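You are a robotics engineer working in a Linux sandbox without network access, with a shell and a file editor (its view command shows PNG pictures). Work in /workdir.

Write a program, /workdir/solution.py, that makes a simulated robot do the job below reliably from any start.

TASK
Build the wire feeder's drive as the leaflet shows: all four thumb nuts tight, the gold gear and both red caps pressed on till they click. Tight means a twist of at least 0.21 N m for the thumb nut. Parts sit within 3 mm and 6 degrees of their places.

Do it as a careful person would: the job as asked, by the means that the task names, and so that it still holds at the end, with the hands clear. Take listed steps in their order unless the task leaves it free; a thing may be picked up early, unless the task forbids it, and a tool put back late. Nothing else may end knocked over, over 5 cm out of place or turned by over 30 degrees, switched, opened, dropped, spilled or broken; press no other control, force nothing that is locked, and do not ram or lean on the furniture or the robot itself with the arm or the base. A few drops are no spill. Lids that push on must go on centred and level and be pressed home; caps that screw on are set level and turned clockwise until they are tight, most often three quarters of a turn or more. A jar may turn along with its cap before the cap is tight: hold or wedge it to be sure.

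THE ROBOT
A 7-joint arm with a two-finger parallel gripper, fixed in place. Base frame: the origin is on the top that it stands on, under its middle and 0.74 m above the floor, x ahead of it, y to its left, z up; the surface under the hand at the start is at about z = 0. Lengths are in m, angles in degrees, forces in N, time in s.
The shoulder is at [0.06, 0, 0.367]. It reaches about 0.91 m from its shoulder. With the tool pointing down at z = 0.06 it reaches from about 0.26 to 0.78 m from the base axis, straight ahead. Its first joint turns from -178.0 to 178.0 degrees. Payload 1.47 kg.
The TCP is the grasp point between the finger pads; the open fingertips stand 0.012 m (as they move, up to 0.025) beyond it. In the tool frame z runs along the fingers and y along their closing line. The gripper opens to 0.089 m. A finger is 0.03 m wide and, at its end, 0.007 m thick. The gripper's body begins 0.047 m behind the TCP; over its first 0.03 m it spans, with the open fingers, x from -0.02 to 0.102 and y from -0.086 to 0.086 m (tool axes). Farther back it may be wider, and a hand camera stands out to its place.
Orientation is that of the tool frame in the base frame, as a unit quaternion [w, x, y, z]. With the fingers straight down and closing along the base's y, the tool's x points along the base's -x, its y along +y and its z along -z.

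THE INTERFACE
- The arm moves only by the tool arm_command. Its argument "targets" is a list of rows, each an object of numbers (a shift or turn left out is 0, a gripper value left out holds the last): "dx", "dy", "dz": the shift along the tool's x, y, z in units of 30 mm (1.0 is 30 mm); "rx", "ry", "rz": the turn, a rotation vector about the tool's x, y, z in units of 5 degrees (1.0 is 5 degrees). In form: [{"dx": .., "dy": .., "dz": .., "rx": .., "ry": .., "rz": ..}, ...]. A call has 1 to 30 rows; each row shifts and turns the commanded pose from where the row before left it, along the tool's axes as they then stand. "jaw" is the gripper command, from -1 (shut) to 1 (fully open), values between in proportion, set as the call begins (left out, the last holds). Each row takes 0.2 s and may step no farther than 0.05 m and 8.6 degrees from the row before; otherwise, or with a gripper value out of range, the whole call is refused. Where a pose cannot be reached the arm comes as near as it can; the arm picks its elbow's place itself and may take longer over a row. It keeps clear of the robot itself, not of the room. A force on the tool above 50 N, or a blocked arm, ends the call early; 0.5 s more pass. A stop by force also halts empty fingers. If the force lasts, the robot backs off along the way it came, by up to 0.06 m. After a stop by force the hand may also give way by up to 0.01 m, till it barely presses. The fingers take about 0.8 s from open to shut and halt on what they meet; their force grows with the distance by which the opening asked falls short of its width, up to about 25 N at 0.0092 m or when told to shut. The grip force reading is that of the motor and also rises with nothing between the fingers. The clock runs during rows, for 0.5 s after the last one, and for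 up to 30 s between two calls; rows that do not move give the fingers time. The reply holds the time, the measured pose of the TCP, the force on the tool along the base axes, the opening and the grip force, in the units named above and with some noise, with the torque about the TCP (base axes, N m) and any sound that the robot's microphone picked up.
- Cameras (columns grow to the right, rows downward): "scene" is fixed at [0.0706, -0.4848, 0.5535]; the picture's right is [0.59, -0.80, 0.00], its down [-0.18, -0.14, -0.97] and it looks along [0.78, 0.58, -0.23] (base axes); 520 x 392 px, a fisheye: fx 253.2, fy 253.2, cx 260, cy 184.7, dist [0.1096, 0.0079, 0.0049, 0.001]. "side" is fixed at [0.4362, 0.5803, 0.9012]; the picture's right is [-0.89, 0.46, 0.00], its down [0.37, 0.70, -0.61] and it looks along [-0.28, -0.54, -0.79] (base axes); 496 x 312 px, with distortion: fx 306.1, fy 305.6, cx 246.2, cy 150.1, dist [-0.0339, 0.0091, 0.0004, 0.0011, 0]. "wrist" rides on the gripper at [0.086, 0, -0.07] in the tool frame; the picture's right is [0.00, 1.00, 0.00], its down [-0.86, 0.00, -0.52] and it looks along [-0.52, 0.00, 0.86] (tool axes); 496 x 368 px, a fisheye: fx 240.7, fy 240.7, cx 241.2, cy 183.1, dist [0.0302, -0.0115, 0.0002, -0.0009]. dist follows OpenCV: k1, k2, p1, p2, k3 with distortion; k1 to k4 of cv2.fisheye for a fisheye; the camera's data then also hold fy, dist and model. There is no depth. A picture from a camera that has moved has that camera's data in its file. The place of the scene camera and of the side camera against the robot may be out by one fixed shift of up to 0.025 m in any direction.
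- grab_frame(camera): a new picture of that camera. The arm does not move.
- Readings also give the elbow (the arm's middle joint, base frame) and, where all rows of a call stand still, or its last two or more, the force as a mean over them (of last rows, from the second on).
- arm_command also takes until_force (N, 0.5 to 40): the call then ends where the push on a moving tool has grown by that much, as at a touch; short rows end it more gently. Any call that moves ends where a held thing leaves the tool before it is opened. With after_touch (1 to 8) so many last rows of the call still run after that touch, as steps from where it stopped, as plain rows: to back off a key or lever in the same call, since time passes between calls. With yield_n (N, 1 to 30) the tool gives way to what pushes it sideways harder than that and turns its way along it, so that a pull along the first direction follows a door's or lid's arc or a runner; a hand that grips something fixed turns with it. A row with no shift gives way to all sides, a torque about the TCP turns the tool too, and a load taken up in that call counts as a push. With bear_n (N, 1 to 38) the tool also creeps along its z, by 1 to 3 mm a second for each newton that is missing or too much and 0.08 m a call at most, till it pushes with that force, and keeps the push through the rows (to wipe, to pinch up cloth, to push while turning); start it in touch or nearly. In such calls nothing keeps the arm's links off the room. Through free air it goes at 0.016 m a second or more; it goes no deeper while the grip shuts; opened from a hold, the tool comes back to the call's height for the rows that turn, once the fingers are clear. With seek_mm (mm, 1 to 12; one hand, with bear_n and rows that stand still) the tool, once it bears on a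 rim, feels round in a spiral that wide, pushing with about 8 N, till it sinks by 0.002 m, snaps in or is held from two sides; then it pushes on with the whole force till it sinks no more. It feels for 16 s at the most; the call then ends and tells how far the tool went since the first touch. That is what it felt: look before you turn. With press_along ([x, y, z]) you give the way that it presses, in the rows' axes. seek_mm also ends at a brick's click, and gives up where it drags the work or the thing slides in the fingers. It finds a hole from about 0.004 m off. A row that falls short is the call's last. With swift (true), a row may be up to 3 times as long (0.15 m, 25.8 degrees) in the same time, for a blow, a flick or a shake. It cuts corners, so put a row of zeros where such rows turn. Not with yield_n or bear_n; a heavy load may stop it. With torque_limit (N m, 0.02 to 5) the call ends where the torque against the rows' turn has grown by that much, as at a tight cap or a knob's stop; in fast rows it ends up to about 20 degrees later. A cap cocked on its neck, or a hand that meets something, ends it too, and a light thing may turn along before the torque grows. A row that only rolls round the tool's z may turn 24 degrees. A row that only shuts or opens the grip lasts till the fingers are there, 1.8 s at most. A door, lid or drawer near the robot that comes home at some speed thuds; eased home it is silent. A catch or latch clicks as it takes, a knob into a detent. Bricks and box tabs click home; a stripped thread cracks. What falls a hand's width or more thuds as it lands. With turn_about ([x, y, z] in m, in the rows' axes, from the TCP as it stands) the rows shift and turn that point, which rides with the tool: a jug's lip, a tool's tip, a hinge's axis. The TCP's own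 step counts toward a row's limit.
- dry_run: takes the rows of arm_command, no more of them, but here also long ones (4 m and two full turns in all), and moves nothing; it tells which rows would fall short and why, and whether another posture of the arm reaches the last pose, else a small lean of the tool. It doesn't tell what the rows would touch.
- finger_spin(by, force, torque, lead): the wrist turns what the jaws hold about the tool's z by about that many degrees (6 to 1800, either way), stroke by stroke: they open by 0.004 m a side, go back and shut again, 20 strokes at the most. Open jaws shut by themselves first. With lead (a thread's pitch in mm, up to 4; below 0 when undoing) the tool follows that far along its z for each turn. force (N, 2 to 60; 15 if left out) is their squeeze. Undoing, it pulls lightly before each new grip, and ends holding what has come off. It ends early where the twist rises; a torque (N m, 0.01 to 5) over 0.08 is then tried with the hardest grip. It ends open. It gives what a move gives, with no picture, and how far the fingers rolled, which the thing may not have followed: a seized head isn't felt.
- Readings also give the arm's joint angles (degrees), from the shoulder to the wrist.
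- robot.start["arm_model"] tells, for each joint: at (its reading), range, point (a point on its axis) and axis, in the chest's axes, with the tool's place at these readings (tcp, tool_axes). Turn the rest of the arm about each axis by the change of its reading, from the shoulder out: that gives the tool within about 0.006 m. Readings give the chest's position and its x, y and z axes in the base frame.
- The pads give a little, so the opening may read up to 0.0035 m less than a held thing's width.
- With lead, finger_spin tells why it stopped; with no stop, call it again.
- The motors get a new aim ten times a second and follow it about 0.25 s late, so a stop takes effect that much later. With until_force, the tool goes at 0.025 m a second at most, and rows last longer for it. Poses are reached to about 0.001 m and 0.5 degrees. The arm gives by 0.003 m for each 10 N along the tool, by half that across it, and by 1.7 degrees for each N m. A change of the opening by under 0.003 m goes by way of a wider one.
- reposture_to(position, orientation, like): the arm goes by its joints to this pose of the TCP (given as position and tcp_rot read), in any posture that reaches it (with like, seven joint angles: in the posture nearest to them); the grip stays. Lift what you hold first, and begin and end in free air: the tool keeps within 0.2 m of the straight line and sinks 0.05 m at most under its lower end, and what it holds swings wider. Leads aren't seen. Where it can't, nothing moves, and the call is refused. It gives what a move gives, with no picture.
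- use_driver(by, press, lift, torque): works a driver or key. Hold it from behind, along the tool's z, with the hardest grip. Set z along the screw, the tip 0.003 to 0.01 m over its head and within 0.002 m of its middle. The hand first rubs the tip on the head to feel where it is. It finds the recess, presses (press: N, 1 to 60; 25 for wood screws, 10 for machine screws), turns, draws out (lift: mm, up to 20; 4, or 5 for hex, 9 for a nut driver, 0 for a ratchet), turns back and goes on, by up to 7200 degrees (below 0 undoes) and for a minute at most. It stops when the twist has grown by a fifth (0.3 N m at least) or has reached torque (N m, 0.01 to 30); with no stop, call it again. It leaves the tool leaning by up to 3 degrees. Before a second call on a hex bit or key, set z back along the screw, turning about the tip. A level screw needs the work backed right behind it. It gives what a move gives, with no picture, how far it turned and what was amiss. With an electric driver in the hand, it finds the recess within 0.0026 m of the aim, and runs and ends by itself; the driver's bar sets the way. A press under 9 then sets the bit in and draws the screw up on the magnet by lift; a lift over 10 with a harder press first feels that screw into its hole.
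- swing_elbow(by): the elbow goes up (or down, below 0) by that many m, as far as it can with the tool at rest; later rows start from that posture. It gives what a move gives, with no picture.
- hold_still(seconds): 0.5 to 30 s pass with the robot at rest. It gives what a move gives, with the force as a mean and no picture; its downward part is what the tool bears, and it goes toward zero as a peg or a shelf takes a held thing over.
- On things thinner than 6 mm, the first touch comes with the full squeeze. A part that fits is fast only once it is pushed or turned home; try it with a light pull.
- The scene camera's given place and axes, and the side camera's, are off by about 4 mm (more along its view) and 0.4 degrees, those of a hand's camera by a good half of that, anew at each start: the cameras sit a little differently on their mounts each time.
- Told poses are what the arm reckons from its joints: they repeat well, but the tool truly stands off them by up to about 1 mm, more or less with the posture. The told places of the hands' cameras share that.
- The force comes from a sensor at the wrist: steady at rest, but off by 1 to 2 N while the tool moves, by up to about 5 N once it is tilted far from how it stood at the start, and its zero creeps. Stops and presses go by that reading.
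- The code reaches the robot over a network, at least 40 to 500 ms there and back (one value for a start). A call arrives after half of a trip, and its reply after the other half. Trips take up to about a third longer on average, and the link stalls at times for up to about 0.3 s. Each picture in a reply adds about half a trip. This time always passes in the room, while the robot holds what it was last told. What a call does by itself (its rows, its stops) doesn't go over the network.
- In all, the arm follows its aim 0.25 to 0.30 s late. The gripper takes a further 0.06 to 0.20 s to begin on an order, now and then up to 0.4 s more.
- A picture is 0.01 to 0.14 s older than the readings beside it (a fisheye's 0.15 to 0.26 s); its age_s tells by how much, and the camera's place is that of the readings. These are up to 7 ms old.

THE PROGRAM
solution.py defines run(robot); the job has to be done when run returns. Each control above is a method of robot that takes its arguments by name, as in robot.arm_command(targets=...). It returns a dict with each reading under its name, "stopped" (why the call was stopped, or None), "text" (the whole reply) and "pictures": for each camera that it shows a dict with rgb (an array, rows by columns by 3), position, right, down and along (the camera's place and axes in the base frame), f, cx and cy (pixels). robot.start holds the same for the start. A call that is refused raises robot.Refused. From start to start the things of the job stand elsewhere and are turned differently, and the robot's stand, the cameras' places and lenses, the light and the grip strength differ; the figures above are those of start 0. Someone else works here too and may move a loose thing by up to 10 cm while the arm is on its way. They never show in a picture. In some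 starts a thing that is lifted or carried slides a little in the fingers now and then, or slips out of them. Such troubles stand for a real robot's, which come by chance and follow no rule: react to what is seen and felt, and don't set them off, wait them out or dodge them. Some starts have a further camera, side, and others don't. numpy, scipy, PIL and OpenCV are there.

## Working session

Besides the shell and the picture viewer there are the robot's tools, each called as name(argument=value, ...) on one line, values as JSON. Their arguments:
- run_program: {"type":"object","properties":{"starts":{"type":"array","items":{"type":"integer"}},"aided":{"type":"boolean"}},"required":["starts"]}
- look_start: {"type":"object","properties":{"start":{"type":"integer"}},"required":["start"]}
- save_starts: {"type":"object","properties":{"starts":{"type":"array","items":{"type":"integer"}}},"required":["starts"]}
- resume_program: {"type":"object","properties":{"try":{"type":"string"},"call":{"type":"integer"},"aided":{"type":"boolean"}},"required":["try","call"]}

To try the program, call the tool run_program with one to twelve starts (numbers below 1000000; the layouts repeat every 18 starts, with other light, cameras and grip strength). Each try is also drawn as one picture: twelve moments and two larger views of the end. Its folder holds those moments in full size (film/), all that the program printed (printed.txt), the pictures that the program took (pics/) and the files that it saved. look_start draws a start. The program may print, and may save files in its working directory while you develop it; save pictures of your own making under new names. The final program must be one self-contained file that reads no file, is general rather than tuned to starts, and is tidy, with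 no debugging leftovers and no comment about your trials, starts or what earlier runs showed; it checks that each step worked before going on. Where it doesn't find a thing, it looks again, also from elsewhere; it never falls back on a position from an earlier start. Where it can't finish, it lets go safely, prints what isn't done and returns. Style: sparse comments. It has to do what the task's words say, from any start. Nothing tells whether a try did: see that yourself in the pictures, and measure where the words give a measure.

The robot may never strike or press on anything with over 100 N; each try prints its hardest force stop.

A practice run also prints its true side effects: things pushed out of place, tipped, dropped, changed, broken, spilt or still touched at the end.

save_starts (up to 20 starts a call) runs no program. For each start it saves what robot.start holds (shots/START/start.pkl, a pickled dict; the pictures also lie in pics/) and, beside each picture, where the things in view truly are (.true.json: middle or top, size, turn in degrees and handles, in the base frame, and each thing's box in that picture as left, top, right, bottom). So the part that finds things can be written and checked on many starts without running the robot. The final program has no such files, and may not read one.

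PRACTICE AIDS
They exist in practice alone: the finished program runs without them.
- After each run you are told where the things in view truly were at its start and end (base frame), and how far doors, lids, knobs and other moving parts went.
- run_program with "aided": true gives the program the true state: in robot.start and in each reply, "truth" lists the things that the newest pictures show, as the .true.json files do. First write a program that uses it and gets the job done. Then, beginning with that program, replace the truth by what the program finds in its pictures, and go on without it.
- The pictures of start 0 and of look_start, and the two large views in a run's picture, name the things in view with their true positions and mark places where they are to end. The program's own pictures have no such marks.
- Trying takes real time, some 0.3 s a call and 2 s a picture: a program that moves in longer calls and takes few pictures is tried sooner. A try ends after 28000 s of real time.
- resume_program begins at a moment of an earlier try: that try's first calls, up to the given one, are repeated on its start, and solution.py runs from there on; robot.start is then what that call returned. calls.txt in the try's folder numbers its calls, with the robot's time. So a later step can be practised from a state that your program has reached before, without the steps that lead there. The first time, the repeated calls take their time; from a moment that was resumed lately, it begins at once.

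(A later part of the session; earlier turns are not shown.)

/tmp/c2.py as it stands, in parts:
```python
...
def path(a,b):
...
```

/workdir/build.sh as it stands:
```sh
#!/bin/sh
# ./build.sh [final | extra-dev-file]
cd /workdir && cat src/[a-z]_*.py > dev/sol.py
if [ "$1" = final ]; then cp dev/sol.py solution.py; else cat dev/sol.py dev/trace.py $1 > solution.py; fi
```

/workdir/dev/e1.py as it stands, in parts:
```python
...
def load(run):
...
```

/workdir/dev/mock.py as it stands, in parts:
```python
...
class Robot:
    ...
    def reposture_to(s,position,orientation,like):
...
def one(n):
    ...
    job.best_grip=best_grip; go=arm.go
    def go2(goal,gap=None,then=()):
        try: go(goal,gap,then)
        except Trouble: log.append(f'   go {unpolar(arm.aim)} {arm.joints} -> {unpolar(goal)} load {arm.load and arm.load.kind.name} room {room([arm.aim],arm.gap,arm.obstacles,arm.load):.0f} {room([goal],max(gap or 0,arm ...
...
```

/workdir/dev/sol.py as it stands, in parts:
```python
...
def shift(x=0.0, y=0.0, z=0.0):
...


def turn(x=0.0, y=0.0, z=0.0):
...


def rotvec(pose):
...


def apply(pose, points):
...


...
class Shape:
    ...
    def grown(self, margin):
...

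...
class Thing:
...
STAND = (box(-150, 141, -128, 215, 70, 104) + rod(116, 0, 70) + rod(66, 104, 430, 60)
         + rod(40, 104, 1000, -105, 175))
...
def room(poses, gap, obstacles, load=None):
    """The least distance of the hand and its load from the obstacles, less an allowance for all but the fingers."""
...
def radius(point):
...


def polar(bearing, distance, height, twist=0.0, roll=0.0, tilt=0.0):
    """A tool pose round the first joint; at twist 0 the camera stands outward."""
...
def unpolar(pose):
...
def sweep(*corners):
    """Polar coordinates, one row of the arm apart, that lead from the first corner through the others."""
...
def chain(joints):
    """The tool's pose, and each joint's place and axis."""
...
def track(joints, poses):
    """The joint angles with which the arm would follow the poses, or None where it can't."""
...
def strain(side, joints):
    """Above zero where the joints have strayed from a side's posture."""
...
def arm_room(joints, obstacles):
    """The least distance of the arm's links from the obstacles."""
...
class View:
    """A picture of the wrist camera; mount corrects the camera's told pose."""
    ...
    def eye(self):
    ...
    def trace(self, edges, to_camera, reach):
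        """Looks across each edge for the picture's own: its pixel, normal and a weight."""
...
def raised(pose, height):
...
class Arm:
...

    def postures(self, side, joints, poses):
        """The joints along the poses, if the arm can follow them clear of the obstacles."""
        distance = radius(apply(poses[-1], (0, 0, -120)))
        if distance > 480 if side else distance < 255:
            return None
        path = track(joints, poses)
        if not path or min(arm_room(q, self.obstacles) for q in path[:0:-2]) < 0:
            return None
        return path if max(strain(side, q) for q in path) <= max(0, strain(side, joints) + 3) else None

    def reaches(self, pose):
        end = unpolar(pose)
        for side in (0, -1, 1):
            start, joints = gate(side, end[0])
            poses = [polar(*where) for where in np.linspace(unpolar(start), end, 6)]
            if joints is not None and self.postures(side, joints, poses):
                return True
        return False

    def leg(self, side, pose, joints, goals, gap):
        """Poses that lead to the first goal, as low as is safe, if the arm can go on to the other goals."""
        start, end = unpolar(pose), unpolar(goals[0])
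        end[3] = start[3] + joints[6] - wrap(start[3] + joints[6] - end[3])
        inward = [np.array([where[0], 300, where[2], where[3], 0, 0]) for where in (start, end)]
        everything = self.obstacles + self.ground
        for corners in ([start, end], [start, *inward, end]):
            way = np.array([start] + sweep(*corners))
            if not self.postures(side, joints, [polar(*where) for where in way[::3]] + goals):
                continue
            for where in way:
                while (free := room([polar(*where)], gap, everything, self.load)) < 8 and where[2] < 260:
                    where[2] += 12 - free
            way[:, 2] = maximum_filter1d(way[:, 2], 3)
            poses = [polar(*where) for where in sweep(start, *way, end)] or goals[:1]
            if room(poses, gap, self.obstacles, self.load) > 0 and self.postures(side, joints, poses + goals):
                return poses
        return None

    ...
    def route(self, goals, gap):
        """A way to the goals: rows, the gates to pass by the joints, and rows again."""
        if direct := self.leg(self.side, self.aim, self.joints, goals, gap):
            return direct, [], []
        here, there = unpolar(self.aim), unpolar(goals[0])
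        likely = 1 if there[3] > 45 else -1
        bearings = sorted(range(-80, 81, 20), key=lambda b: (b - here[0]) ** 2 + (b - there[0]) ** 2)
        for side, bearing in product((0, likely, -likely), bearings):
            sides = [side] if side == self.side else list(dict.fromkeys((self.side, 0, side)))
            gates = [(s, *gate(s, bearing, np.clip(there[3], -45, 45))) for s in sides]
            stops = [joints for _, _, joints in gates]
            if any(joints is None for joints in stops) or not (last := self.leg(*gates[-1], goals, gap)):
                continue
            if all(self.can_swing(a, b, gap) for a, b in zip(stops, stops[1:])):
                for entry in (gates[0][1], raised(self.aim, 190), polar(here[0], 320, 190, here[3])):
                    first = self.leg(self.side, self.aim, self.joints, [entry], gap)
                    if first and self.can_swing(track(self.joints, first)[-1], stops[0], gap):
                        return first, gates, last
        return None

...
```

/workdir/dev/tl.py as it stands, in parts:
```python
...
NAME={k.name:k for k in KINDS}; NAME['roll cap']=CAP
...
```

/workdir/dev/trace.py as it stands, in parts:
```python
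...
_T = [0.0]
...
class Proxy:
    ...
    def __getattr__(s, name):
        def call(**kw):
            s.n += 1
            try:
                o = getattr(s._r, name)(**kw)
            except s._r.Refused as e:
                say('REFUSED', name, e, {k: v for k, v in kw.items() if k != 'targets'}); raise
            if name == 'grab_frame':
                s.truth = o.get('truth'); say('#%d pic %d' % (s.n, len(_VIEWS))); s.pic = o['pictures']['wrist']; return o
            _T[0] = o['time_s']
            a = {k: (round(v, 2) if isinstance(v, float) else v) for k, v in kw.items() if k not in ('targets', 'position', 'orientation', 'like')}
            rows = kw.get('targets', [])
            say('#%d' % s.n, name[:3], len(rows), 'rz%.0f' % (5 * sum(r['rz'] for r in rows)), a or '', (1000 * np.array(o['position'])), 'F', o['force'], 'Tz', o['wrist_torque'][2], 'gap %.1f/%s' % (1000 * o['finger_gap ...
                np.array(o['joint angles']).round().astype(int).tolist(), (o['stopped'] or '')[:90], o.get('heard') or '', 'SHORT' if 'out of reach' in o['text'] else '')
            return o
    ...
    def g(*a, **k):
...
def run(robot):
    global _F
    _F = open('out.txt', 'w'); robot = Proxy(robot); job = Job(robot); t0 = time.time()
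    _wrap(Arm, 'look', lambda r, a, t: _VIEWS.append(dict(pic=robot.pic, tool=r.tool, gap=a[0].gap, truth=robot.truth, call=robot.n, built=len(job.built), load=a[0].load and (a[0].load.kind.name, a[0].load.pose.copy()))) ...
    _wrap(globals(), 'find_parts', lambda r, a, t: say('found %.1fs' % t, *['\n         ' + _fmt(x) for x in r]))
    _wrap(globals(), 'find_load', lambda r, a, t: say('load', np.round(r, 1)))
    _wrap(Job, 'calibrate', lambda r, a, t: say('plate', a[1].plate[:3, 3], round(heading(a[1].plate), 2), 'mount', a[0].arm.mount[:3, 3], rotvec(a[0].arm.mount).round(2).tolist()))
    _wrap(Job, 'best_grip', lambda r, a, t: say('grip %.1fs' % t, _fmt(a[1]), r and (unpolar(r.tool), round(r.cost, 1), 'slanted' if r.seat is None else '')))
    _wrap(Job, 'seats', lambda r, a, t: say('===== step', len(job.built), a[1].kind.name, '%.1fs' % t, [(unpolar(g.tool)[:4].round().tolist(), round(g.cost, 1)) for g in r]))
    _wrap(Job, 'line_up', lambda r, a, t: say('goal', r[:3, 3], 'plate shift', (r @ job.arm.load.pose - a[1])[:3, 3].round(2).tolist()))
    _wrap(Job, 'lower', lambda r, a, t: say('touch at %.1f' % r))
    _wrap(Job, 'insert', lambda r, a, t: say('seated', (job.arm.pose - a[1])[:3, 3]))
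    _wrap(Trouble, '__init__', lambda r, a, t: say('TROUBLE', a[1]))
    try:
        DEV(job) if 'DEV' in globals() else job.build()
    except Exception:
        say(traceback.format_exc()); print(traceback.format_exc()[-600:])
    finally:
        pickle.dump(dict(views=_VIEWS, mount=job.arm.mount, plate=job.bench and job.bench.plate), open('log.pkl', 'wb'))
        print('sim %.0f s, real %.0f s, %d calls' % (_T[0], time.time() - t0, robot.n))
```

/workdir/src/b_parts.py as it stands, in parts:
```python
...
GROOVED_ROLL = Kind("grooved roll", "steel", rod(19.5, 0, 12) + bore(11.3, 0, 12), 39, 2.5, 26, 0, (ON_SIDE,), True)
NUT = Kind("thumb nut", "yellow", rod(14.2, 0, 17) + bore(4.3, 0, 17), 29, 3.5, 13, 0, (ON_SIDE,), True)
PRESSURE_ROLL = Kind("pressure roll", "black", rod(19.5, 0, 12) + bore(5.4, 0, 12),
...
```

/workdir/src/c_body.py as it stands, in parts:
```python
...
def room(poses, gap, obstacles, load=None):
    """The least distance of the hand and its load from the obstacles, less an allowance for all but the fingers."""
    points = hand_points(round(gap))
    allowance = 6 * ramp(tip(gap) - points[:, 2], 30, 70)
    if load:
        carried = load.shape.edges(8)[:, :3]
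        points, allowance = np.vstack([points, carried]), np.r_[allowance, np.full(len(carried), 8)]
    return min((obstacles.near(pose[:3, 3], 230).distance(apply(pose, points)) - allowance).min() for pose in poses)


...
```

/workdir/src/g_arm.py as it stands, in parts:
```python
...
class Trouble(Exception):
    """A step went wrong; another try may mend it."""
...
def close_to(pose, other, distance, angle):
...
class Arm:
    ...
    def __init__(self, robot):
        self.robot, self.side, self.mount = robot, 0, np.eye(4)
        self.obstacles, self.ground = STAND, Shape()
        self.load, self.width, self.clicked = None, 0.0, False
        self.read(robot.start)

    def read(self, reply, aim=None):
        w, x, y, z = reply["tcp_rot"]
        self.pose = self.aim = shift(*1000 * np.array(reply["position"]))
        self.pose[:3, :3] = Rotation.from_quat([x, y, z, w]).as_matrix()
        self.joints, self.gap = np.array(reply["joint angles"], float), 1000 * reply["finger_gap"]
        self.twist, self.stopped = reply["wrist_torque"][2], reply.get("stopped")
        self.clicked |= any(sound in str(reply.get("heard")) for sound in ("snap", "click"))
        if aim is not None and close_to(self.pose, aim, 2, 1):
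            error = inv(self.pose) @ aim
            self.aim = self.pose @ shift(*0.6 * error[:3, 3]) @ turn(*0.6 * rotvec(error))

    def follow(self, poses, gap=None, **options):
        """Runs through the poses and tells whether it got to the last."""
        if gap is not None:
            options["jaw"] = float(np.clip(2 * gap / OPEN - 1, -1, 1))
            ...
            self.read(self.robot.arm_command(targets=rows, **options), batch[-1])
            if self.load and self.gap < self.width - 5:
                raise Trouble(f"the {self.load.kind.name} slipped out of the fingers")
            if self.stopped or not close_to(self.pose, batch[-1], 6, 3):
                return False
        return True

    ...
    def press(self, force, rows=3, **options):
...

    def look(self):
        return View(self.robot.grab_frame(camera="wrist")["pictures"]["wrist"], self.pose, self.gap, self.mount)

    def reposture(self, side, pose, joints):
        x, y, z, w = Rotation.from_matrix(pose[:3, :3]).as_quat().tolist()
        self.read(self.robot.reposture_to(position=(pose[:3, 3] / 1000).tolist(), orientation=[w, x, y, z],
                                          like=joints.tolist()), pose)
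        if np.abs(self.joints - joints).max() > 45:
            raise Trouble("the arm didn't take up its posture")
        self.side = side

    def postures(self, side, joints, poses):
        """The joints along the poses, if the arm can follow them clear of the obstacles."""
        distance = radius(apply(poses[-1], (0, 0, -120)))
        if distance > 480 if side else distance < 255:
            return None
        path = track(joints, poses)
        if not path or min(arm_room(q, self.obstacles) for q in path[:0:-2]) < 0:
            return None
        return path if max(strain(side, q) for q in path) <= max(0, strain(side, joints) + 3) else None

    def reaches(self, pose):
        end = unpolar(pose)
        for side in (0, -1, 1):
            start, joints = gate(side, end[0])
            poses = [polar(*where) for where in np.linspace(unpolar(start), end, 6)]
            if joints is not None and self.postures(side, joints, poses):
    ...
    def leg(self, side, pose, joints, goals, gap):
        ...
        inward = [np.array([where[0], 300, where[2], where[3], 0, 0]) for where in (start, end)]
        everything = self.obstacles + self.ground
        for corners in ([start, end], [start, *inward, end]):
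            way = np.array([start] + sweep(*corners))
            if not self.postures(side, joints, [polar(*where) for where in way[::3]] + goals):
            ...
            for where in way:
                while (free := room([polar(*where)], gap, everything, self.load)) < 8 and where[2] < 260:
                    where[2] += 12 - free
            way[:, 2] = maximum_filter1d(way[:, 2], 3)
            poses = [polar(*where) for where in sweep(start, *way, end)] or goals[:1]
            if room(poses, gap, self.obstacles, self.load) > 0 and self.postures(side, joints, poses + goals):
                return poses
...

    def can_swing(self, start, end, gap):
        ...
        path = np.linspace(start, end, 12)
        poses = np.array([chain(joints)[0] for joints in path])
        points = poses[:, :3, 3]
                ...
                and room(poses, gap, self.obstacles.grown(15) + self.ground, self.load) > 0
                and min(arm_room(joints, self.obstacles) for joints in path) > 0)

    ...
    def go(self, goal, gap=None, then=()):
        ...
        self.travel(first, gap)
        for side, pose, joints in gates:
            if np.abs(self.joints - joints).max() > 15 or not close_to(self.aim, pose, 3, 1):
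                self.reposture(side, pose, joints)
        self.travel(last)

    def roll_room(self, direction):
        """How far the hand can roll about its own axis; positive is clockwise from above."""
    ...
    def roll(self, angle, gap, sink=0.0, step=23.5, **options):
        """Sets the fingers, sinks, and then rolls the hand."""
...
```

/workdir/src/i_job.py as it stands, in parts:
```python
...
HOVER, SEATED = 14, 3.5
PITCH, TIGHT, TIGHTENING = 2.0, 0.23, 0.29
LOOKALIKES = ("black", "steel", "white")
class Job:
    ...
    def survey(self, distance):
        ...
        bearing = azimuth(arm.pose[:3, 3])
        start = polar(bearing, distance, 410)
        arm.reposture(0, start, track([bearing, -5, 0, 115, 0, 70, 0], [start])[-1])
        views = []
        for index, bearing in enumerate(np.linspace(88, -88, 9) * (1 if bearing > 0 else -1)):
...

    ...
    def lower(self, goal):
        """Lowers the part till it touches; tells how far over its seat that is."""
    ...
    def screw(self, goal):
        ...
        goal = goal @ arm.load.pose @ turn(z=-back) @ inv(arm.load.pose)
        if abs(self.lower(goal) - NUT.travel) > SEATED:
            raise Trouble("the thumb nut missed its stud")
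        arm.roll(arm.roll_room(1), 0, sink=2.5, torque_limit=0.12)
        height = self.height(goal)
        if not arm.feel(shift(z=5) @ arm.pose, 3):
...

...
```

```bash
cd /workdir
python3 - <<'E'
import re
p='src/g_arm.py'; s=open(p).read()
s=s.replace('''        self.robot, self.side, self.mount = robot, 0, np.eye(4)
''','''        self.robot, self.mount = robot, np.eye(4)
''')
s=s.replace('''        self.read(robot.start)

''','''        self.read(robot.start)

    @property
    def side(self):
        return next((side for side in (1, -1) if strain(side, self.joints) < 10), 0)

''')
s=s.replace('''            self.aim = self.pose @ shift(*0.6 * error[:3, 3]) @ turn(*0.6 * rotvec(error))
''','''            self.aim = self.pose @ shift(*0.8 * error[:3, 3]) @ turn(*0.8 * rotvec(error))
        if self.load and self.gap < self.width - 5:
            raise Trouble(f"the {self.load.kind.name} slipped out of the fingers")
''')
s=s.replace('''            if self.load and self.gap < self.width - 5:
                raise Trouble(f"the {self.load.kind.name} slipped out of the fingers")
            if self.stopped''','''            if self.stopped''')
a=s.index('    def look(self):'); b=s.index('    def postures(')
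s=s[:a]+'''    def look(self):
        self.robot.hold_still(seconds=0.5)
        reply = self.robot.grab_frame(camera="wrist")
        self.read(reply)
        return View(reply["pictures"]["wrist"], self.pose, self.gap, self.mount)

    def swing(self, joints):
        """Goes straight by the joints, in hops that get shorter where the robot refuses one."""
        start, done = self.joints, 0
        hop = 1.001 / (1 + np.abs(joints - start)[:6].max() // 42)
        while done < 1:
            stop = start + min(1, done + hop) * (joints - start)
            pose = chain(stop)[0]
            x, y, z, w = Rotation.from_matrix(pose[:3, :3]).as_quat().tolist()
            try:
                self.read(self.robot.reposture_to(position=(pose[:3, 3] / 1000).tolist(), orientation=[w, x, y, z],
                                                  like=stop.tolist()), pose)
            except self.robot.Refused:
                if (hop := 0.7 * hop) < 0.02:
                    raise
                continue
            if np.abs(self.joints - stop).max() > 40:
                raise Trouble("the arm didn't take up its posture")
            done += hop

'''+s[b:]
s=s.replace('''        everything = self.obstacles + self.ground
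''','''        everything = self.obstacles + self.ground
        least = min(0, room([pose, goals[0]], gap, self.obstacles, self.load) - 1)
''')
s=s.replace("if room(poses, gap, self.obstacles, self.load) > 0 and","if room(poses, gap, self.obstacles, self.load) > least and")
a=s.index('        poses = np.array([chain(joints)[0] for joints in path])'); b=s.index('                and min(arm_room(joints')
s=s[:a]+'''        return (room([chain(joints)[0] for joints in path], gap, self.obstacles.grown(15) + self.ground, self.load) > 0
'''+s[b:]
s=s.replace('''        for side, pose, joints in gates:
            if np.abs(self.joints - joints).max() > 15 or not close_to(self.aim, pose, 3, 1):
                self.reposture(side, pose, joints)
''','''        for _, pose, joints in gates:
            if np.abs(self.joints - joints).max() > 15 or not close_to(self.aim, pose, 3, 1):
                self.swing(joints)
''')
open(p,'w').write(s)

p='src/i_job.py'; s=open(p).read()
s=s.replace("PITCH, TIGHT, TIGHTENING = 2.0, 0.23, 0.29","THREAD, PITCH, TIGHT, TIGHTENING = 7.5, 1.25, 0.23, 0.29")
s=s.replace('''        start = polar(bearing, distance, 410)
        arm.reposture(0, start, track([bearing, -5, 0, 115, 0, 70, 0], [start])[-1])
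''','''        arm.swing(track([bearing, -5, 0, 115, 0, 70, 0], [polar(bearing, distance, 410)])[-1])
''')
s=s.replace('''        if abs(self.lower(goal) - NUT.travel) > SEATED:
            raise Trouble("the thumb nut missed its stud")
        arm.roll(arm.roll_room(1), 0, sink=2.5, torque_limit=0.12)
''','''        if self.lower(goal) > THREAD + SEATED:
            arm.press(10, seek_mm=3)
        arm.roll(arm.roll_room(1), 0, sink=1, torque_limit=0.12)
''')
open(p,'w').write(s)
p='src/b_parts.py'; s=open(p).read()
s=s.replace("29, 3.5, 13, 0,","29, 3.5, 14, 0,")
open(p,'w').write(s)
p='dev/trace.py'; s=open(p).read()
s=s.replace("            _T[0] = o['time_s']\n","            _T[0] = o['time_s']\n            if name == 'hold_still': return o\n")
s=s.replace("(o['stopped'] or '')[:90]","(o['stopped'] or '')[11:60]").replace("round(g.cost, 1)","round(float(g.cost), 1)").replace("(unpolar(r.tool), round(r.cost, 1)","(unpolar(r.tool).round().tolist(), round(float(r.cost), 1)")
open(p,'w').write(s)
E
./build.sh; time OPENBLAS_NUM_THREADS=1 timeout 500 python3 dev/mock.py 10 11 17 4 | cut -c1-220
```

```text
layout 10 sim 426 cpu 5 repostures 31 strokes [320, 290, 300, 340]
   pressure arm r=167 [ 128. -152.   19.] slanted [-74. 174.  45. -21.   5.  14.]
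   pressure roll r=146 [173.  93.   6.] slanted [ 40. 146.  30. -35.  17.  25.]
layout 11 sim 419 cpu 19 repostures 30 strokes [290, 330, 350, 350]
   go [ 78. 288.  29.  26.  -0.  -0.] [  21.   68.   67.  145.   85.  -59. -121.] -> [ 51. 379. 119.  17.  -0.  -0.] load pressure arm room 9 121
   Trying again: the arm found no way.
   go [ 78. 288.  29.  26.  -0.  -0.] [  21.   68.   67.  145.   85.  -59. -121.] -> [108. 338.  54.  -0.  -0.   0.] load pressure arm room 9 46
   Setting it down failed: the arm found no way.
   FAILED pressure arm
   grooved roll r=177 [ 195. -115.    6.] slanted [-41. 173.  29.  24.  -6.  14.]
layout 17 sim 498 cpu 6 repostures 47 strokes [320, 230, 330, 330]
   go [-37. 215.  43.  44.  -0.   0.] [  5.  32. -57. 165. -83. -26.  28.] -> [ 41. 237. 145.  40.  -0.  -0.] load roll gear room 33 71
   Trying again: the arm found no way.
   grooved roll r=273 [127. 265.   6.] slanted [ 76. 268.  29.  12.  -3.  15.]
   grooved roll r=273 [127. 265.   6.] slanted [ 76. 268.  29.  -8.   2.  15.]
   pressure roll r=346 [362. 168.   6.] slanted [  30.  350.   33. -110.   17.    2.]
real	8m20.015s
user	0m0.285s
sys	0m0.140s
```

```bash
cd /workdir && cat > dev/e4.py <<'E'
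from tl import *
import sol
np.set_printoptions(precision=0)
B=pickle.load(open('dev/bench.pkl','rb'))
for n,q,end in ((11,[21,68,67,145,85,-59,-121],[51,379,119,17,0,0]),(17,[5,32,-57,165,-83,-26,28],[41,237,145,40,0,0])):
    b=B[n][0]; O=STAND+b.tall; q=np.array(q,float); P=chain(q)[0]; s=unpolar(P); side=-int(np.sign(q[4]))
    print(n,[(o[:3,3],h) for o,h,r in b.tall.solids])
    up=s.copy(); up[2]=190
    W=sweep(s,up,np.array(end,float)); L=sol.LIMITS; sol.LIMITS=L*2; path=track(q,[polar(*w) for w in W]); sol.LIMITS=L
    for w,j in zip(W,path[1:]): print(w,j,'strain %.0f arm %.0f room %.0f'%(strain(side,j),arm_room(j,O),room([polar(*w)],20,O)))
E
OPENBLAS_NUM_THREADS=1 timeout 60 python3 dev/e4.py
sed -i 's/^    def go2(goal,gap=None,then=()):/    def go2(goal,gap=None,then=()):\n        if time.process_time()-t0>40: raise Exception("cpu")/' dev/mock.py; OPENBLAS_NUM_THREADS=1 timeout 150 python3 dev/mock.py 4 | cut -c1-200
```

```text
11 [(array([557., 139., 136.]), array([212.,   1., 154.])), (array([654., 147.,  55.]), array([212., 110.,  55.])), (array([540., 660.,  30.]), array([122., 122.,  30.])), (array([540., 660., 110.]), array([108., 108.,  50.])), (array([595., 635.,  30.]), array([87., 87., 30.])), (array([595., 635., 110.]), array([73., 73., 50.])), (array([560., 725.,  30.]), array([79., 79., 30.])), (array([560., 725., 110.]), array([65., 65., 50.]))]
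[ 78. 286.  69.  26.   0.   0.] [  17.   65.   75.  146.   93.  -61. -125.] strain -41 arm 70 room 22
[ 78. 286. 109.  26.   0.   0.] [  14.   62.   82.  146.  101.  -63. -129.] strain -41 arm 67 room 45
[ 78. 286. 150.  26.   0.   0.] [  10.   61.   90.  145.  108.  -67. -133.] strain -34 arm 65 room 50
[ 78. 286. 190.  26.   0.   0.] [   7.   61.   97.  143.  115.  -71. -136.] strain -27 arm 64 room 76
[ 72. 305. 176.  24.   0.   0.] [   5.   61.   93.  139.  112.  -70. -135.] strain -30 arm 64 room 75
[ 67. 323. 162.  22.   0.   0.] [   3.   62.   89.  136.  110.  -70. -134.] strain -32 arm 65 room 80
[ 62. 342. 147.  21.   0.   0.] [   1.   63.   85.  132.  108.  -69. -134.] strain -34 arm 67 room 98
[ 56. 360. 133.  19.   0.   0.] [  -1.   64.   81.  128.  107.  -68. -134.] strain -35 arm 68 room 115
[ 51. 379. 119.  17.   0.   0.] [  -3.   66.   78.  123.  105.  -67. -133.] strain -37 arm 70 room 131
17 [(array([560.,  36., 136.]), array([212.,   1., 154.])), (array([657.,  32.,  55.]), array([212., 110.,  55.])), (array([535., 560.,  30.]), array([118., 118.,  30.])), (array([535., 560., 110.]), array([104., 104.,  50.])), (array([580., 540.,  30.]), array([96., 96., 30.])), (array([580., 540., 110.]), array([82., 82., 50.]))]
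[-38. 211.  79.  45.  -1.   0.] [  14.   25.  -68.  160. -114.  -25.   58.] strain -5 arm 65 room 50
[-38. 211. 116.  45.  -1.   0.] [  31.   24.  -84.  157. -129.  -31.   75.] strain -9 arm 68 room 67
[-38. 211. 153.  45.  -1.   0.] [  47.   25. -100.  155. -138.  -38.   84.] strain -4 arm 69 room 72
[-38. 211. 190.  45.  -1.   0.] [  57.   29. -112.  153. -142.  -46.   87.] strain -0 arm 68 room 80
[-30. 213. 186.  44.  -0.   0.] [  63.   29. -110.  153. -140.  -45.   86.] strain -2 arm 67 room 82
[-22. 216. 181.  44.  -0.   0.] [  68.   30. -107.  153. -139.  -45.   85.] strain -3 arm 67 room 84
[-14. 218. 176.  43.  -0.   0.] [  74.   30. -105.  153. -137.  -44.   84.] strain -5 arm 66 room 86
[ -7. 221. 172.  43.  -0.   0.] [  80.   30. -103.  153. -136.  -44.   84.] strain -6 arm 66 room 89
[  1. 224. 168.  42.  -0.   0.] [  86.   30. -101.  153. -135.  -44.   83.] strain -7 arm 66 room 91
[  9. 226. 163.  42.  -0.   0.] [  91.   30.  -99.  153. -133.  -43.   82.] strain -9 arm 65 room 93
[ 17. 229. 158.  41.  -0.   0.] [  97.   30.  -97.  152. -132.  -42.   82.] strain -10 arm 65 room 96
[ 25. 232. 154.  41.  -0.   0.] [ 103.   30.  -95.  152. -131.  -42.   81.] strain -11 arm 65 room 98
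[ 33. 234. 150.  40.  -0.   0.] [ 109.   30.  -92.  152. -130.  -41.   81.] strain -12 arm 64 room 92
[ 41. 237. 145.  40.   0.   0.] [ 115.   30.  -90.  152. -129.  -41.   81.] strain -13 arm 54 room 78
layout 4 sim 199 cpu 44 repostures 18 strokes []
   go [-62. 228.  26. -53.  -0.   0.] [-89.  28.  40. 164.  70. -19.  -6.] -> [ 40. 236. 128. -70.  -0.   0.] load grooved roll room 20 72
   Trying again: the arm found no way.
   go [-62. 228.  26. -53.  -0.   0.] [-89.  28.  40. 164.  70. -19.  -6.] -> [-63. 313.  51.  -0.  -0.   0.] load grooved roll room 20 101
   Setting it down failed: the arm found no way.
   FAILED grooved roll
   grooved roll r=475 [155. 465.   6.] NO GRIP
   Trying again: the grooved roll can't be gripped where it lies.
   go [-62. 228.  26. -53.  -0.   0.] [-89.  28.  40. 164.  70. -19.  -6.] -> [ 78. 505. 210.   0.  -0.   0.] load None room 20 994
>40: raise Exception("cpu")
                                  ^^^^^^^^^^^^^^^^^^^^^^
Exception: cpu
```

```bash
cd /workdir && python3 - <<'E'
p='src/g_arm.py'; s=open(p).read()
a=s.index('    def postures('); b=s.index('    def reaches(')
s=s[:a]+'''    def postures(self, side, joints, poses):
        """The joints along the poses, if the arm can follow them clear of the obstacles, keeping to a given side."""
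        distance = radius(apply(poses[-1], (0, 0, -120)))
        if side and distance > 480 or side == 0 and distance < 255:
            return None
        path = track(joints, poses)
        if not path or min(arm_room(q, self.obstacles) for q in path[:0:-2]) < 0:
            return None
        if side is not None and max(strain(side, q) for q in path) > max(0, strain(side, joints) + 3):
            return None
        return path

'''+s[b:]
s=s.replace('''        inward = [np.array([where[0], 300, where[2], where[3], 0, 0]) for where in (start, end)]
''','')
s=s.replace('''        for corners in ([start, end], [start, *inward, end]):
            way = np.array([start] + sweep(*corners))
''','''        for lane in (0, 300, 350):
            detour = [np.array([where[0], lane, where[2], where[3], 0, 0]) for where in (start, end) if lane]
            way = np.array([start] + sweep(start, *detour, end))
''')
s=s.replace('''        likely = 1 if there[3] > 45 else -1
''','''        exits = [self.leg(None, self.aim, self.joints, [pose], gap)
                 for pose in (raised(self.aim, 190), polar(here[0], 320, 190, here[3]), raised(self.aim, 110))]
        likely = 1 if there[3] > 45 else -1
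''')
s=s.replace('''                for entry in (gates[0][1], raised(self.aim, 190), polar(here[0], 320, 190, here[3])):
                    first = self.leg(self.side, self.aim, self.joints, [entry], gap)
''','''                for first in [self.leg(self.side, self.aim, self.joints, [gates[0][1]], gap)] + exits:
''')
open(p,'w').write(s)
E
./build.sh; time OPENBLAS_NUM_THREADS=1 timeout 200 python3 dev/mock.py 11 17 4 | cut -c1-220
cat > dev/e5.py <<'E'
from tl import *
import sol
np.set_printoptions(precision=0)
for q,end in (([-28,-15,0,119,0,76,0],[-88,400,410,0,0,-28]),([-57,-18,30,119,9,77,-8],[0,400,410,0,0,-28])):
    q=np.array(q,float); s=unpolar(chain(q)[0]); W=[s]+sweep(s,np.array(end,float)); P=[polar(*w) for w in W]
    print(track(q,P[::3]+P[-1:]), room(P,88,STAND))
E
OPENBLAS_NUM_THREADS=1 python3 dev/e5.py
```

```text
layout 11 sim 419 cpu 16 repostures 30 strokes [290, 330, 350, 350]
   go [ 78. 288.  29.  26.  -0.  -0.] [  21.   68.   67.  145.   85.  -59. -121.] -> [ 51. 379. 119.  17.  -0.  -0.] load pressure arm room 9 121
   Trying again: the arm found no way.
   go [ 78. 288.  29.  26.  -0.  -0.] [  21.   68.   67.  145.   85.  -59. -121.] -> [108. 338.  54.  -0.  -0.   0.] load pressure arm room 9 46
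   Setting it down failed: the arm found no way.
   FAILED pressure arm
   grooved roll r=177 [ 195. -115.    6.] slanted [-41. 173.  29.  24.  -6.  14.]
layout 17 sim 487 cpu 5 repostures 47 strokes [320, 230, 330, 330]
   grooved roll r=273 [127. 265.   6.] slanted [ 76. 268.  29.  12.  -3.  15.]
   grooved roll r=273 [127. 265.   6.] slanted [ 76. 268.  29.  -8.   2.  15.]
   pressure roll r=346 [362. 168.   6.] slanted [  30.  350.   33. -110.   17.    2.]
layout 4 sim 454 cpu 4 repostures 42 strokes [260, 230, 330, 330]
[array([-28., -15.,   0., 119.,   0.,  76.,   0.]), array([-28., -15.,   0., 119.,   0.,  76.,   0.]), array([-35., -21.,  -7., 126.,  -3.,  68.,   2.]), array([-43., -27., -13., 133.,  -8.,  60.,   6.]), array([-52., -33., -18., 139., -14.,  52.,  11.]), array([-63., -39., -21., 145., -22.,  45.,  17.]), array([-63., -39., -21., 145., -22.,  45.,  17.])] 994.0
[array([-57., -18.,  30., 119.,   9.,  77.,  -8.]), array([-57., -18.,  30., 119.,   9.,  77.,  -8.]), array([-49., -32.,  31., 132.,  20.,  63., -16.]), array([-37., -43.,  31., 144.,  33.,  49., -25.]), array([-37., -43.,  31., 144.,  33.,  49., -25.])] 994.0
real	0m16.806s
user	0m26.243s
sys	0m0.202s
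```

```bash
cd /workdir && sed -i 's/^        except Trouble: log.append(f.   go /        except Trouble: pickle.dump((arm.aim,arm.joints,arm.gap,arm.load and (arm.load.kind.name,arm.load.pose),goal,then),open(f"\/tmp\/fail{n}.pkl","wb")); log.append(f'"'"'   go /' dev/mock.py && OPENBLAS_NUM_THREADS=1 timeout 200 python3 dev/mock.py 11 >/dev/null; cat > dev/e4.py <<'E'
from tl import *
np.set_printoptions(precision=0)
B=pickle.load(open('dev/bench.pkl','rb')); n=11
aim,q,gap,load,goal,then=pickle.load(open(f'/tmp/fail{n}.pkl','rb')); load=Thing(NAME[load[0]],load[1]); O=STAND+B[n][0].tall
print(aim[:3,3],apply(aim@load.pose,[(-11,0,0),(63,0,0)]))
for z in range(0,160,15): print(z,round(room([shift(z=z)@aim],gap,O,load)),round(room([shift(z=z)@aim],gap,O)),round(room([shift(0,30,z)@aim],gap,O,load)),end=' | ')
E
OPENBLAS_NUM_THREADS=1 python3 dev/e4.py
```

```text
[121. 281.  29.] [[117. 296.  -0.]
 [135. 224.  -0.]]
0 9 9 28 | 15 13 21 36 | 30 5 21 35 | 45 4 26 31 | 60 -1 35 29 | 75 -1 43 29 | 90 -1 47 29 | 105 0 48 29 | 120 10 52 33 | 135 24 59 41 | 150 39 69 52 | 
```

```bash
cd /workdir && sed -i 's/np.full(len(carried), 8)/np.full(len(carried), 2)/' src/c_body.py && sed -i 's/everything, self.load)) < 8 and where\[2\] < 260/everything, self.load)) < 11 and where[2] < 260/; s/where\[2\] += 12 - free/where[2] += 16 - free/' src/g_arm.py && ./build.sh && time OPENBLAS_NUM_THREADS=1 timeout 300 python3 dev/mock.py | cut -c1-200
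```

```text
layout 0 sim 360 cpu 5 repostures 18 strokes [220, 210, 330, 360]
   pressure arm r=215 [173. 183.  19.] slanted [ 57. 216.  33. -22.  21.  35.]
layout 1 sim 420 cpu 4 repostures 35 strokes [360, 330, 360, 320]
layout 2 sim 390 cpu 4 repostures 26 strokes [360, 350, 360, 330]
layout 3 sim 387 cpu 5 repostures 25 strokes [240, 170, 340, 220]
   middle guide r=343 [394.  78.  20.] slanted [ 13. 356.  34.  37.  19.  15.]
layout 4 sim 445 cpu 4 repostures 40 strokes [370, 230, 330, 330]
layout 5 sim 397 cpu 9 repostures 21 strokes [370, 360, 380, 350]
   pressure arm r=757 [403. 675.  19.] slanted [ 63. 756.  32. -63. -10. -14.]
   thumb nut r=798 [315. 756.   8.] slanted [ 71. 798.  30.   1.   0. -30.]
   pressure roll r=754 [201. 741.   6.] slanted [ 79. 759.  29.   4.   1. -15.]
layout 6 sim 367 cpu 7 repostures 15 strokes [350, 340, 380, 360]
   drive gear r=733 [575. 521.  12.] slanted [ 45. 737.  41.  10.   3. -15.]
   pressure arm r=165 [208. -74.  19.] slanted [-21. 187.  42.  -3.  -0.   0.]
   pressure arm r=165 [208. -74.  19.] slanted [-21. 187.  42. -43.  -0.   0.]
   pressure arm r=790 [732. 415.  19.] slanted [ 30. 806.  46. -15.  -8. -29.]
   pressure arm r=790 [732. 415.  19.] slanted [ 30. 806.  46.   5.   3. -30.]
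layout 7 sim 393 cpu 4 repostures 30 strokes [290, 220, 340]
   pressure arm r=361 [397. 130.  19.] slanted [ 26. 365.  45.  10.   3. -15.]
   (none known) thumb nut
layout 8 sim 361 cpu 4 repostures 18 strokes [240, 200, 290, 310]
   pressure arm r=200 [ 160. -173.   19.] slanted [-61. 233.  42. -50.  -0.   0.]
layout 9 sim 427 cpu 4 repostures 37 strokes [260, 220, 330, 330]
layout 10 sim 425 cpu 5 repostures 31 strokes [320, 290, 300, 340]
   pressure arm r=167 [ 128. -152.   19.] slanted [-74. 174.  45. -21.   5.  14.]
   pressure roll r=146 [173.  93.   6.] slanted [ 40. 146.  30. -35.  17.  25.]
layout 11 sim 424 cpu 4 repostures 30 strokes [290, 330, 350, 340]
   grooved roll r=177 [ 195. -115.    6.] slanted [-41. 173.  29.  24.  -6.  14.]
layout 12 sim 327 cpu 3 repostures 15 strokes [350, 340, 380, 360]
   inlet guide r=750 [ 81. 750.  20.] slanted [ 88. 761.  36. -16.  -4. -14.]
layout 13 sim 429 cpu 5 repostures 31 strokes [280, 300, 360, 330]
   red cap r=387 [441. -69.   8.] slanted [-10. 393.  32.  50.  17.  -4.]
layout 14 sim 385 cpu 4 repostures 26 strokes [220, 180, 210, 180]
   pressure roll r=192 [188. 143.   6.] slanted [ 49. 188.  29. -43.  10.  11.]
layout 15 sim 396 cpu 7 repostures 18 strokes [350, 300, 370, 380]
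   middle guide r=164 [184. 107.  20.] slanted [ 40. 163.  37. 177.   9.  30.]
   pressure arm r=238 [161. 215.  19.] slanted [ 70. 255.  46.   9.  -5.  30.]
   pressure arm r=774 [714. 414.  19.] slanted [ 30. 781.  46.   6.   3. -30.]
   thumb nut r=722 [757. 189.   8.] slanted [ 15. 727.  29.   5.   1. -15.]
layout 16 sim 461 cpu 4 repostures 43 strokes [290, 320, 350, 320]
layout 17 sim 483 cpu 5 repostures 46 strokes [320, 230, 330, 330]
   grooved roll r=273 [127. 265.   6.] slanted [ 76. 268.  29.  12.  -3.  15.]
   grooved roll r=273 [127. 265.   6.] slanted [ 76. 268.  29.  -8.   2.  15.]
   pressure roll r=346 [362. 168.   6.] slanted [  30.  350.   33. -110.   17.    2.]
real	0m46.221s
user	1m27.915s
sys	0m0.601s
```

run_program(starts=[2,6], aided=true)

```text
start 2: the program ran to its end; ended at 14 s after 7 calls; force stops 0; side effects: none; picture: runs/015_start2/film.png
truly, at the start (base frame, m): inlet guide middle [0.622, 0.155, 0.02], turned -63.0 degrees; middle guide middle [0.515, 0.135, 0.02], turned -131.0 degrees; outlet guide middle [0.313, -0.311, 0.02], turned 11.0 degrees; roll gear middle [0.531, 0.217, 0.014], turned 86.0 degrees; grooved roll middle [0.67, 0.354, 0.006], turned -25.0 degrees; pressure arm middle [0.356, -0.142, 0.019], turned 70.0 degrees; pressure roll middle [0.278, 0.163, 0.006], turned -50.0 degrees; roll gear middle [0.291, -0.39, 0.014], turned 14.0 degrees; grooved roll middle [0.425, -0.163, 0.006], turned -130.0 degrees; pressure arm middle [0.218, -0.122, 0.019], turned -161.0 degrees; pressure roll middle [-0.044, -0.22, 0.006], turned 86.0 degrees; drive gear middle [0.642, 0.254, 0.012], turned -77.0 degrees; roll cap middle [0.555, 0.07, 0.008], turned 163.0 degrees; thumb nut middle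 [0.515, 0.041, 0.009], turned -24.0 degrees; thumb nut middle [0.327, 0.222, 0.009], turned 62.0 degrees; roll cap middle [0.083, -0.226, 0.008], turned 36.0 degrees
truly, at the end (base frame, m): inlet guide middle [0.622, 0.155, 0.02], turned -63.0 degrees; middle guide middle [0.515, 0.135, 0.02], turned -131.0 degrees; outlet guide middle [0.313, -0.311, 0.02], turned 11.0 degrees; roll gear middle [0.531, 0.217, 0.014], turned 86.0 degrees; grooved roll middle [0.67, 0.354, 0.006], turned -25.0 degrees; pressure arm middle [0.356, -0.142, 0.019], turned 70.0 degrees; pressure roll middle [0.278, 0.163, 0.006], turned -50.0 degrees; roll gear middle [0.291, -0.39, 0.014], turned 14.0 degrees; grooved roll middle [0.425, -0.163, 0.006], turned -130.0 degrees; pressure arm middle [0.218, -0.122, 0.019], turned -161.0 degrees; pressure roll middle [-0.044, -0.22, 0.006], turned 86.0 degrees; drive gear middle [0.642, 0.254, 0.012], turned -77.0 degrees; roll cap middle [0.555, 0.07, 0.008], turned 163.0 degrees; thumb nut middle [0.515, 0.041, 0.009], turned -24.0 degrees; thumb nut middle [0.327, 0.222, 0.009], turned 62.0 degrees; roll cap middle [0.083, -0.226, 0.008], turned 36.0 degrees
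t: self.survey(400 + 40 * attempt) or True, 3):
                                    ~~~~~~~~~~~^^^^^^^^^^^^^^^^^^^^
  File "solution.py", line 1103, in survey
    views.append(arm.look())
                 ~~~~~~~~^^
  File "solution.py", line 1455, in g
    t = time.process_time(); r = f(*a, **k); after(r, a, time.process_time() - t); return r
                                 ~^^^^^^^^^
  File "solution.py", line 895, in look
    self.read(reply)
    ~~~~~~~~~^^^^^^^
  File "solution.py", line 850, in read
    w, x, y, z = reply["tcp_rot"]
                 ~~~~~^^^^^^^^^^^
KeyError: 'tcp_rot'

sim 14 s, real 9 s, 7 calls

start 6: the program ran to its end; ended at 10 s after 6 calls; force stops 0; side effects: none; picture: runs/015_start6/film.png
truly, at the start (base frame, m): inlet guide middle [0.564, 0.089, 0.02], turned -48.0 degrees; middle guide middle [0.695, 0.291, 0.02], turned 140.0 degrees; outlet guide middle [0.149, -0.255, 0.02], turned 19.0 degrees; roll gear middle [0.508, 0.282, 0.014], turned -165.0 degrees; grooved roll middle [0.661, 0.349, 0.006], turned 107.0 degrees; pressure arm middle [0.732, 0.415, 0.019], turned -25.0 degrees; pressure roll middle [0.674, 0.143, 0.006], turned -21.0 degrees; roll gear middle [0.443, -0.017, 0.014], turned 2.0 degrees; grooved roll middle [0.553, 0.026, 0.006], turned 9.0 degrees; pressure arm middle [0.208, -0.074, 0.019], turned 16.0 degrees; pressure roll middle [0.347, -0.219, 0.006], turned -18.0 degrees; drive gear middle [0.575, 0.521, 0.012], turned -125.0 degrees; roll cap middle [0.358, 0.304, 0.008], turned 104.0 degrees; thumb nut middle [0.543, 0.232, 0.009], turned 146.0 degrees; thumb nut middle [0.614, 0.213, 0.009], turned -132.0 degrees; roll cap middle [0.224, -0.164, 0.008], turned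 -140.0 degrees
truly, at the end (base frame, m): inlet guide middle [0.564, 0.089, 0.02], turned -48.0 degrees; middle guide middle [0.695, 0.291, 0.02], turned 140.0 degrees; outlet guide middle [0.149, -0.255, 0.02], turned 19.0 degrees; roll gear middle [0.508, 0.282, 0.014], turned -165.0 degrees; grooved roll middle [0.661, 0.349, 0.006], turned 107.0 degrees; pressure arm middle [0.732, 0.415, 0.019], turned -25.0 degrees; pressure roll middle [0.674, 0.143, 0.006], turned -21.0 degrees; roll gear middle [0.443, -0.017, 0.014], turned 2.0 degrees; grooved roll middle [0.553, 0.026, 0.006], turned 9.0 degrees; pressure arm middle [0.208, -0.074, 0.019], turned 16.0 degrees; pressure roll middle [0.347, -0.219, 0.006], turned -18.0 degrees; drive gear middle [0.575, 0.521, 0.012], turned -125.0 degrees; roll cap middle [0.358, 0.304, 0.008], turned 104.0 degrees; thumb nut middle [0.543, 0.232, 0.009], turned 146.0 degrees; thumb nut middle [0.614, 0.213, 0.009], turned -132.0 degrees; roll cap middle [0.224, -0.164, 0.008], turned -140.0 degrees
t: self.survey(400 + 40 * attempt) or True, 3):
                                    ~~~~~~~~~~~^^^^^^^^^^^^^^^^^^^^
  File "solution.py", line 1103, in survey
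    views.append(arm.look())
                 ~~~~~~~~^^
  File "solution.py", line 1455, in g
    t = time.process_time(); r = f(*a, **k); after(r, a, time.process_time() - t); return r
                                 ~^^^^^^^^^
  File "solution.py", line 895, in look
    self.read(reply)
    ~~~~~~~~~^^^^^^^
  File "solution.py", line 850, in read
    w, x, y, z = reply["tcp_rot"]
                 ~~~~~^^^^^^^^^^^
KeyError: 'tcp_rot'

sim 10 s, real 6 s, 6 calls
```

```bash
cd /workdir && python3 - <<'E'
p='src/g_arm.py'; s=open(p).read()
s=s.replace('''        self.robot.hold_still(seconds=0.5)
        reply = self.robot.grab_frame(camera="wrist")
        self.read(reply)
        return View(reply["pictures"]["wrist"], self.pose, self.gap, self.mount)
''','''        self.read(self.robot.hold_still(seconds=0.5))
        return View(self.robot.grab_frame(camera="wrist")["pictures"]["wrist"], self.pose, self.gap, self.mount)
''')
open(p,'w').write(s)
E
./build.sh
```

```text
(no output)
```

run_program(starts=[2,6], aided=true)

```text
start 2: the program ran to its end; ended at 426 s after 206 calls; force stops 0; side effects: none; picture: runs/016_start2/film.png
truly, at the start (base frame, m): inlet guide middle [0.622, 0.155, 0.02], turned -63.0 degrees; middle guide middle [0.515, 0.135, 0.02], turned -131.0 degrees; outlet guide middle [0.313, -0.311, 0.02], turned 11.0 degrees; roll gear middle [0.531, 0.217, 0.014], turned 86.0 degrees; grooved roll middle [0.67, 0.354, 0.006], turned -25.0 degrees; pressure arm middle [0.356, -0.142, 0.019], turned 70.0 degrees; pressure roll middle [0.278, 0.163, 0.006], turned -50.0 degrees; roll gear middle [0.291, -0.39, 0.014], turned 14.0 degrees; grooved roll middle [0.425, -0.163, 0.006], turned -130.0 degrees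; pressure arm middle [0.218, -0.122, 0.019], turned -161.0 degrees; pressure roll middle [-0.044, -0.22, 0.006], turned 86.0 degrees; drive gear middle [0.642, 0.254, 0.012], turned -77.0 degrees; roll cap middle [0.555, 0.07, 0.008], turned 163.0 degrees; thumb nut middle [0.515, 0.041, 0.009], turned -24.0 degrees; thumb nut middle [0.327, 0.222, 0.009], turned 62.0 degrees; roll cap middle [0.083, -0.226, 0.008], turned 36.0 degrees
truly, at the end (base frame, m): inlet guide middle [0.42, 0.056, 0.058], turned -135.0 degrees; middle guide middle [0.369, 0.005, 0.058], turned -135.0 degrees; outlet guide middle [0.319, -0.046, 0.058], turned -135.0 degrees; roll gear middle [0.688, 0.116, 0.014], turned 90.0 degrees; grooved roll middle [0.67, 0.354, 0.006], turned -25.0 degrees; pressure arm middle [0.356, -0.142, 0.019], turned 70.0 degrees; pressure roll middle [0.278, 0.163, 0.006], turned -50.0 degrees; roll gear middle [0.379, 0.043, 0.06], turned 80.0 degrees; grooved roll middle [0.425, -0.163, 0.006], turned -130.0 degrees; pressure arm middle [0.218, -0.122, 0.019], turned -161.0 degrees; pressure roll middle [-0.044, -0.22, 0.006], turned 86.0 degrees; drive gear middle [0.341, 0.034, 0.058], turned -92.0 degrees; roll cap middle [0.555, 0.07, 0.008], turned 163.0 degrees; thumb nut middle [0.515, 0.041, 0.009], turned -24.0 degrees; thumb nut middle [0.327, 0.222, 0.009], turned 62.0 degrees; roll cap middle [0.083, -0.226, 0.008], turned 36.0 degrees
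Trying again: the fingers didn't get the roll gear.
Trying again: the fingers didn't get the roll gear.
Trying again: the roll gear isn't where it was.
Trying again: the roll gear isn't where it was.
Trying again: the fingers didn't get the roll gear.
Trying again: the fingers didn't get the roll gear.
Trying again: the arm fell short of its aim.
Trying again: the fingers didn't get the roll gear.
Trying again: the arm fell short of its aim.
Not fitted: roll gear, pressure arm, pressure arm, grooved roll, grooved roll, thumb nut, thumb nut, thumb nut, thumb nut, pressure roll, pressure roll, red cap, red cap.
sim 426 s, real 336 s, 206 calls

start 6: the program ran to its end; ended at 839 s after 404 calls; force stops 0; side effects: none; picture: runs/016_start6/film.png
truly, at the start (base frame, m): inlet guide middle [0.564, 0.089, 0.02], turned -48.0 degrees; middle guide middle [0.695, 0.291, 0.02], turned 140.0 degrees; outlet guide middle [0.149, -0.255, 0.02], turned 19.0 degrees; roll gear middle [0.508, 0.282, 0.014], turned -165.0 degrees; grooved roll middle [0.661, 0.349, 0.006], turned 107.0 degrees; pressure arm middle [0.732, 0.415, 0.019], turned -25.0 degrees; pressure roll middle [0.674, 0.143, 0.006], turned -21.0 degrees; roll gear middle [0.443, -0.017, 0.014], turned 2.0 degrees; grooved roll middle [0.553, 0.026, 0.006], turned 9.0 degrees; pressure arm middle [0.208, -0.074, 0.019], turned 16.0 degrees; pressure roll middle [0.347, -0.219, 0.006], turned -18.0 degrees; drive gear middle [0.575, 0.521, 0.012], turned -125.0 degrees; roll cap middle [0.358, 0.304, 0.008], turned 104.0 degrees; thumb nut middle [0.543, 0.232, 0.009], turned 146.0 degrees; thumb nut middle [0.614, 0.213, 0.009], turned -132.0 degrees; roll cap middle [0.224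, -0.164, 0.008], turned -140.0 degrees
truly, at the end (base frame, m): inlet guide middle [0.456, 0.162, 0.058], turned -135.0 degrees; middle guide middle [0.406, 0.111, 0.058], turned 45.0 degrees; outlet guide middle [0.354, 0.06, 0.058], turned -135.0 degrees; roll gear middle [0.367, 0.101, 0.06], turned -179.0 degrees; grooved roll middle [0.367, 0.101, 0.068], turned 61.0 degrees; pressure arm middle [0.385, 0.047, 0.065], turned 67.0 degrees; pressure roll middle [0.443, 0.121, 0.068], turned -76.0 degrees; roll gear middle [0.415, 0.149, 0.06], turned 28.0 degrees; grooved roll middle [0.415, 0.149, 0.068], turned 89.0 degrees; pressure arm middle [0.469, 0.132, 0.065], turned -156.0 degrees; pressure roll middle [0.395, 0.072, 0.068], turned -23.0 degrees; drive gear middle [0.376, 0.14, 0.058], turned -142.0 degrees; roll cap middle [0.444, 0.121, 0.082], turned 79.0 degrees; thumb nut middle [0.415, 0.149, 0.083], turned -27.0 degrees; thumb nut middle [0.493, 0.142, 0.07], turned 36.0 degrees; roll cap middle [0.396, 0.073, 0.082], turned -25.0 degrees
Trying again: the pressure arm slipped out of the fingers.
Trying again: the grooved roll isn't where it was.
The drive is built.
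sim 839 s, real 837 s, 404 calls
```

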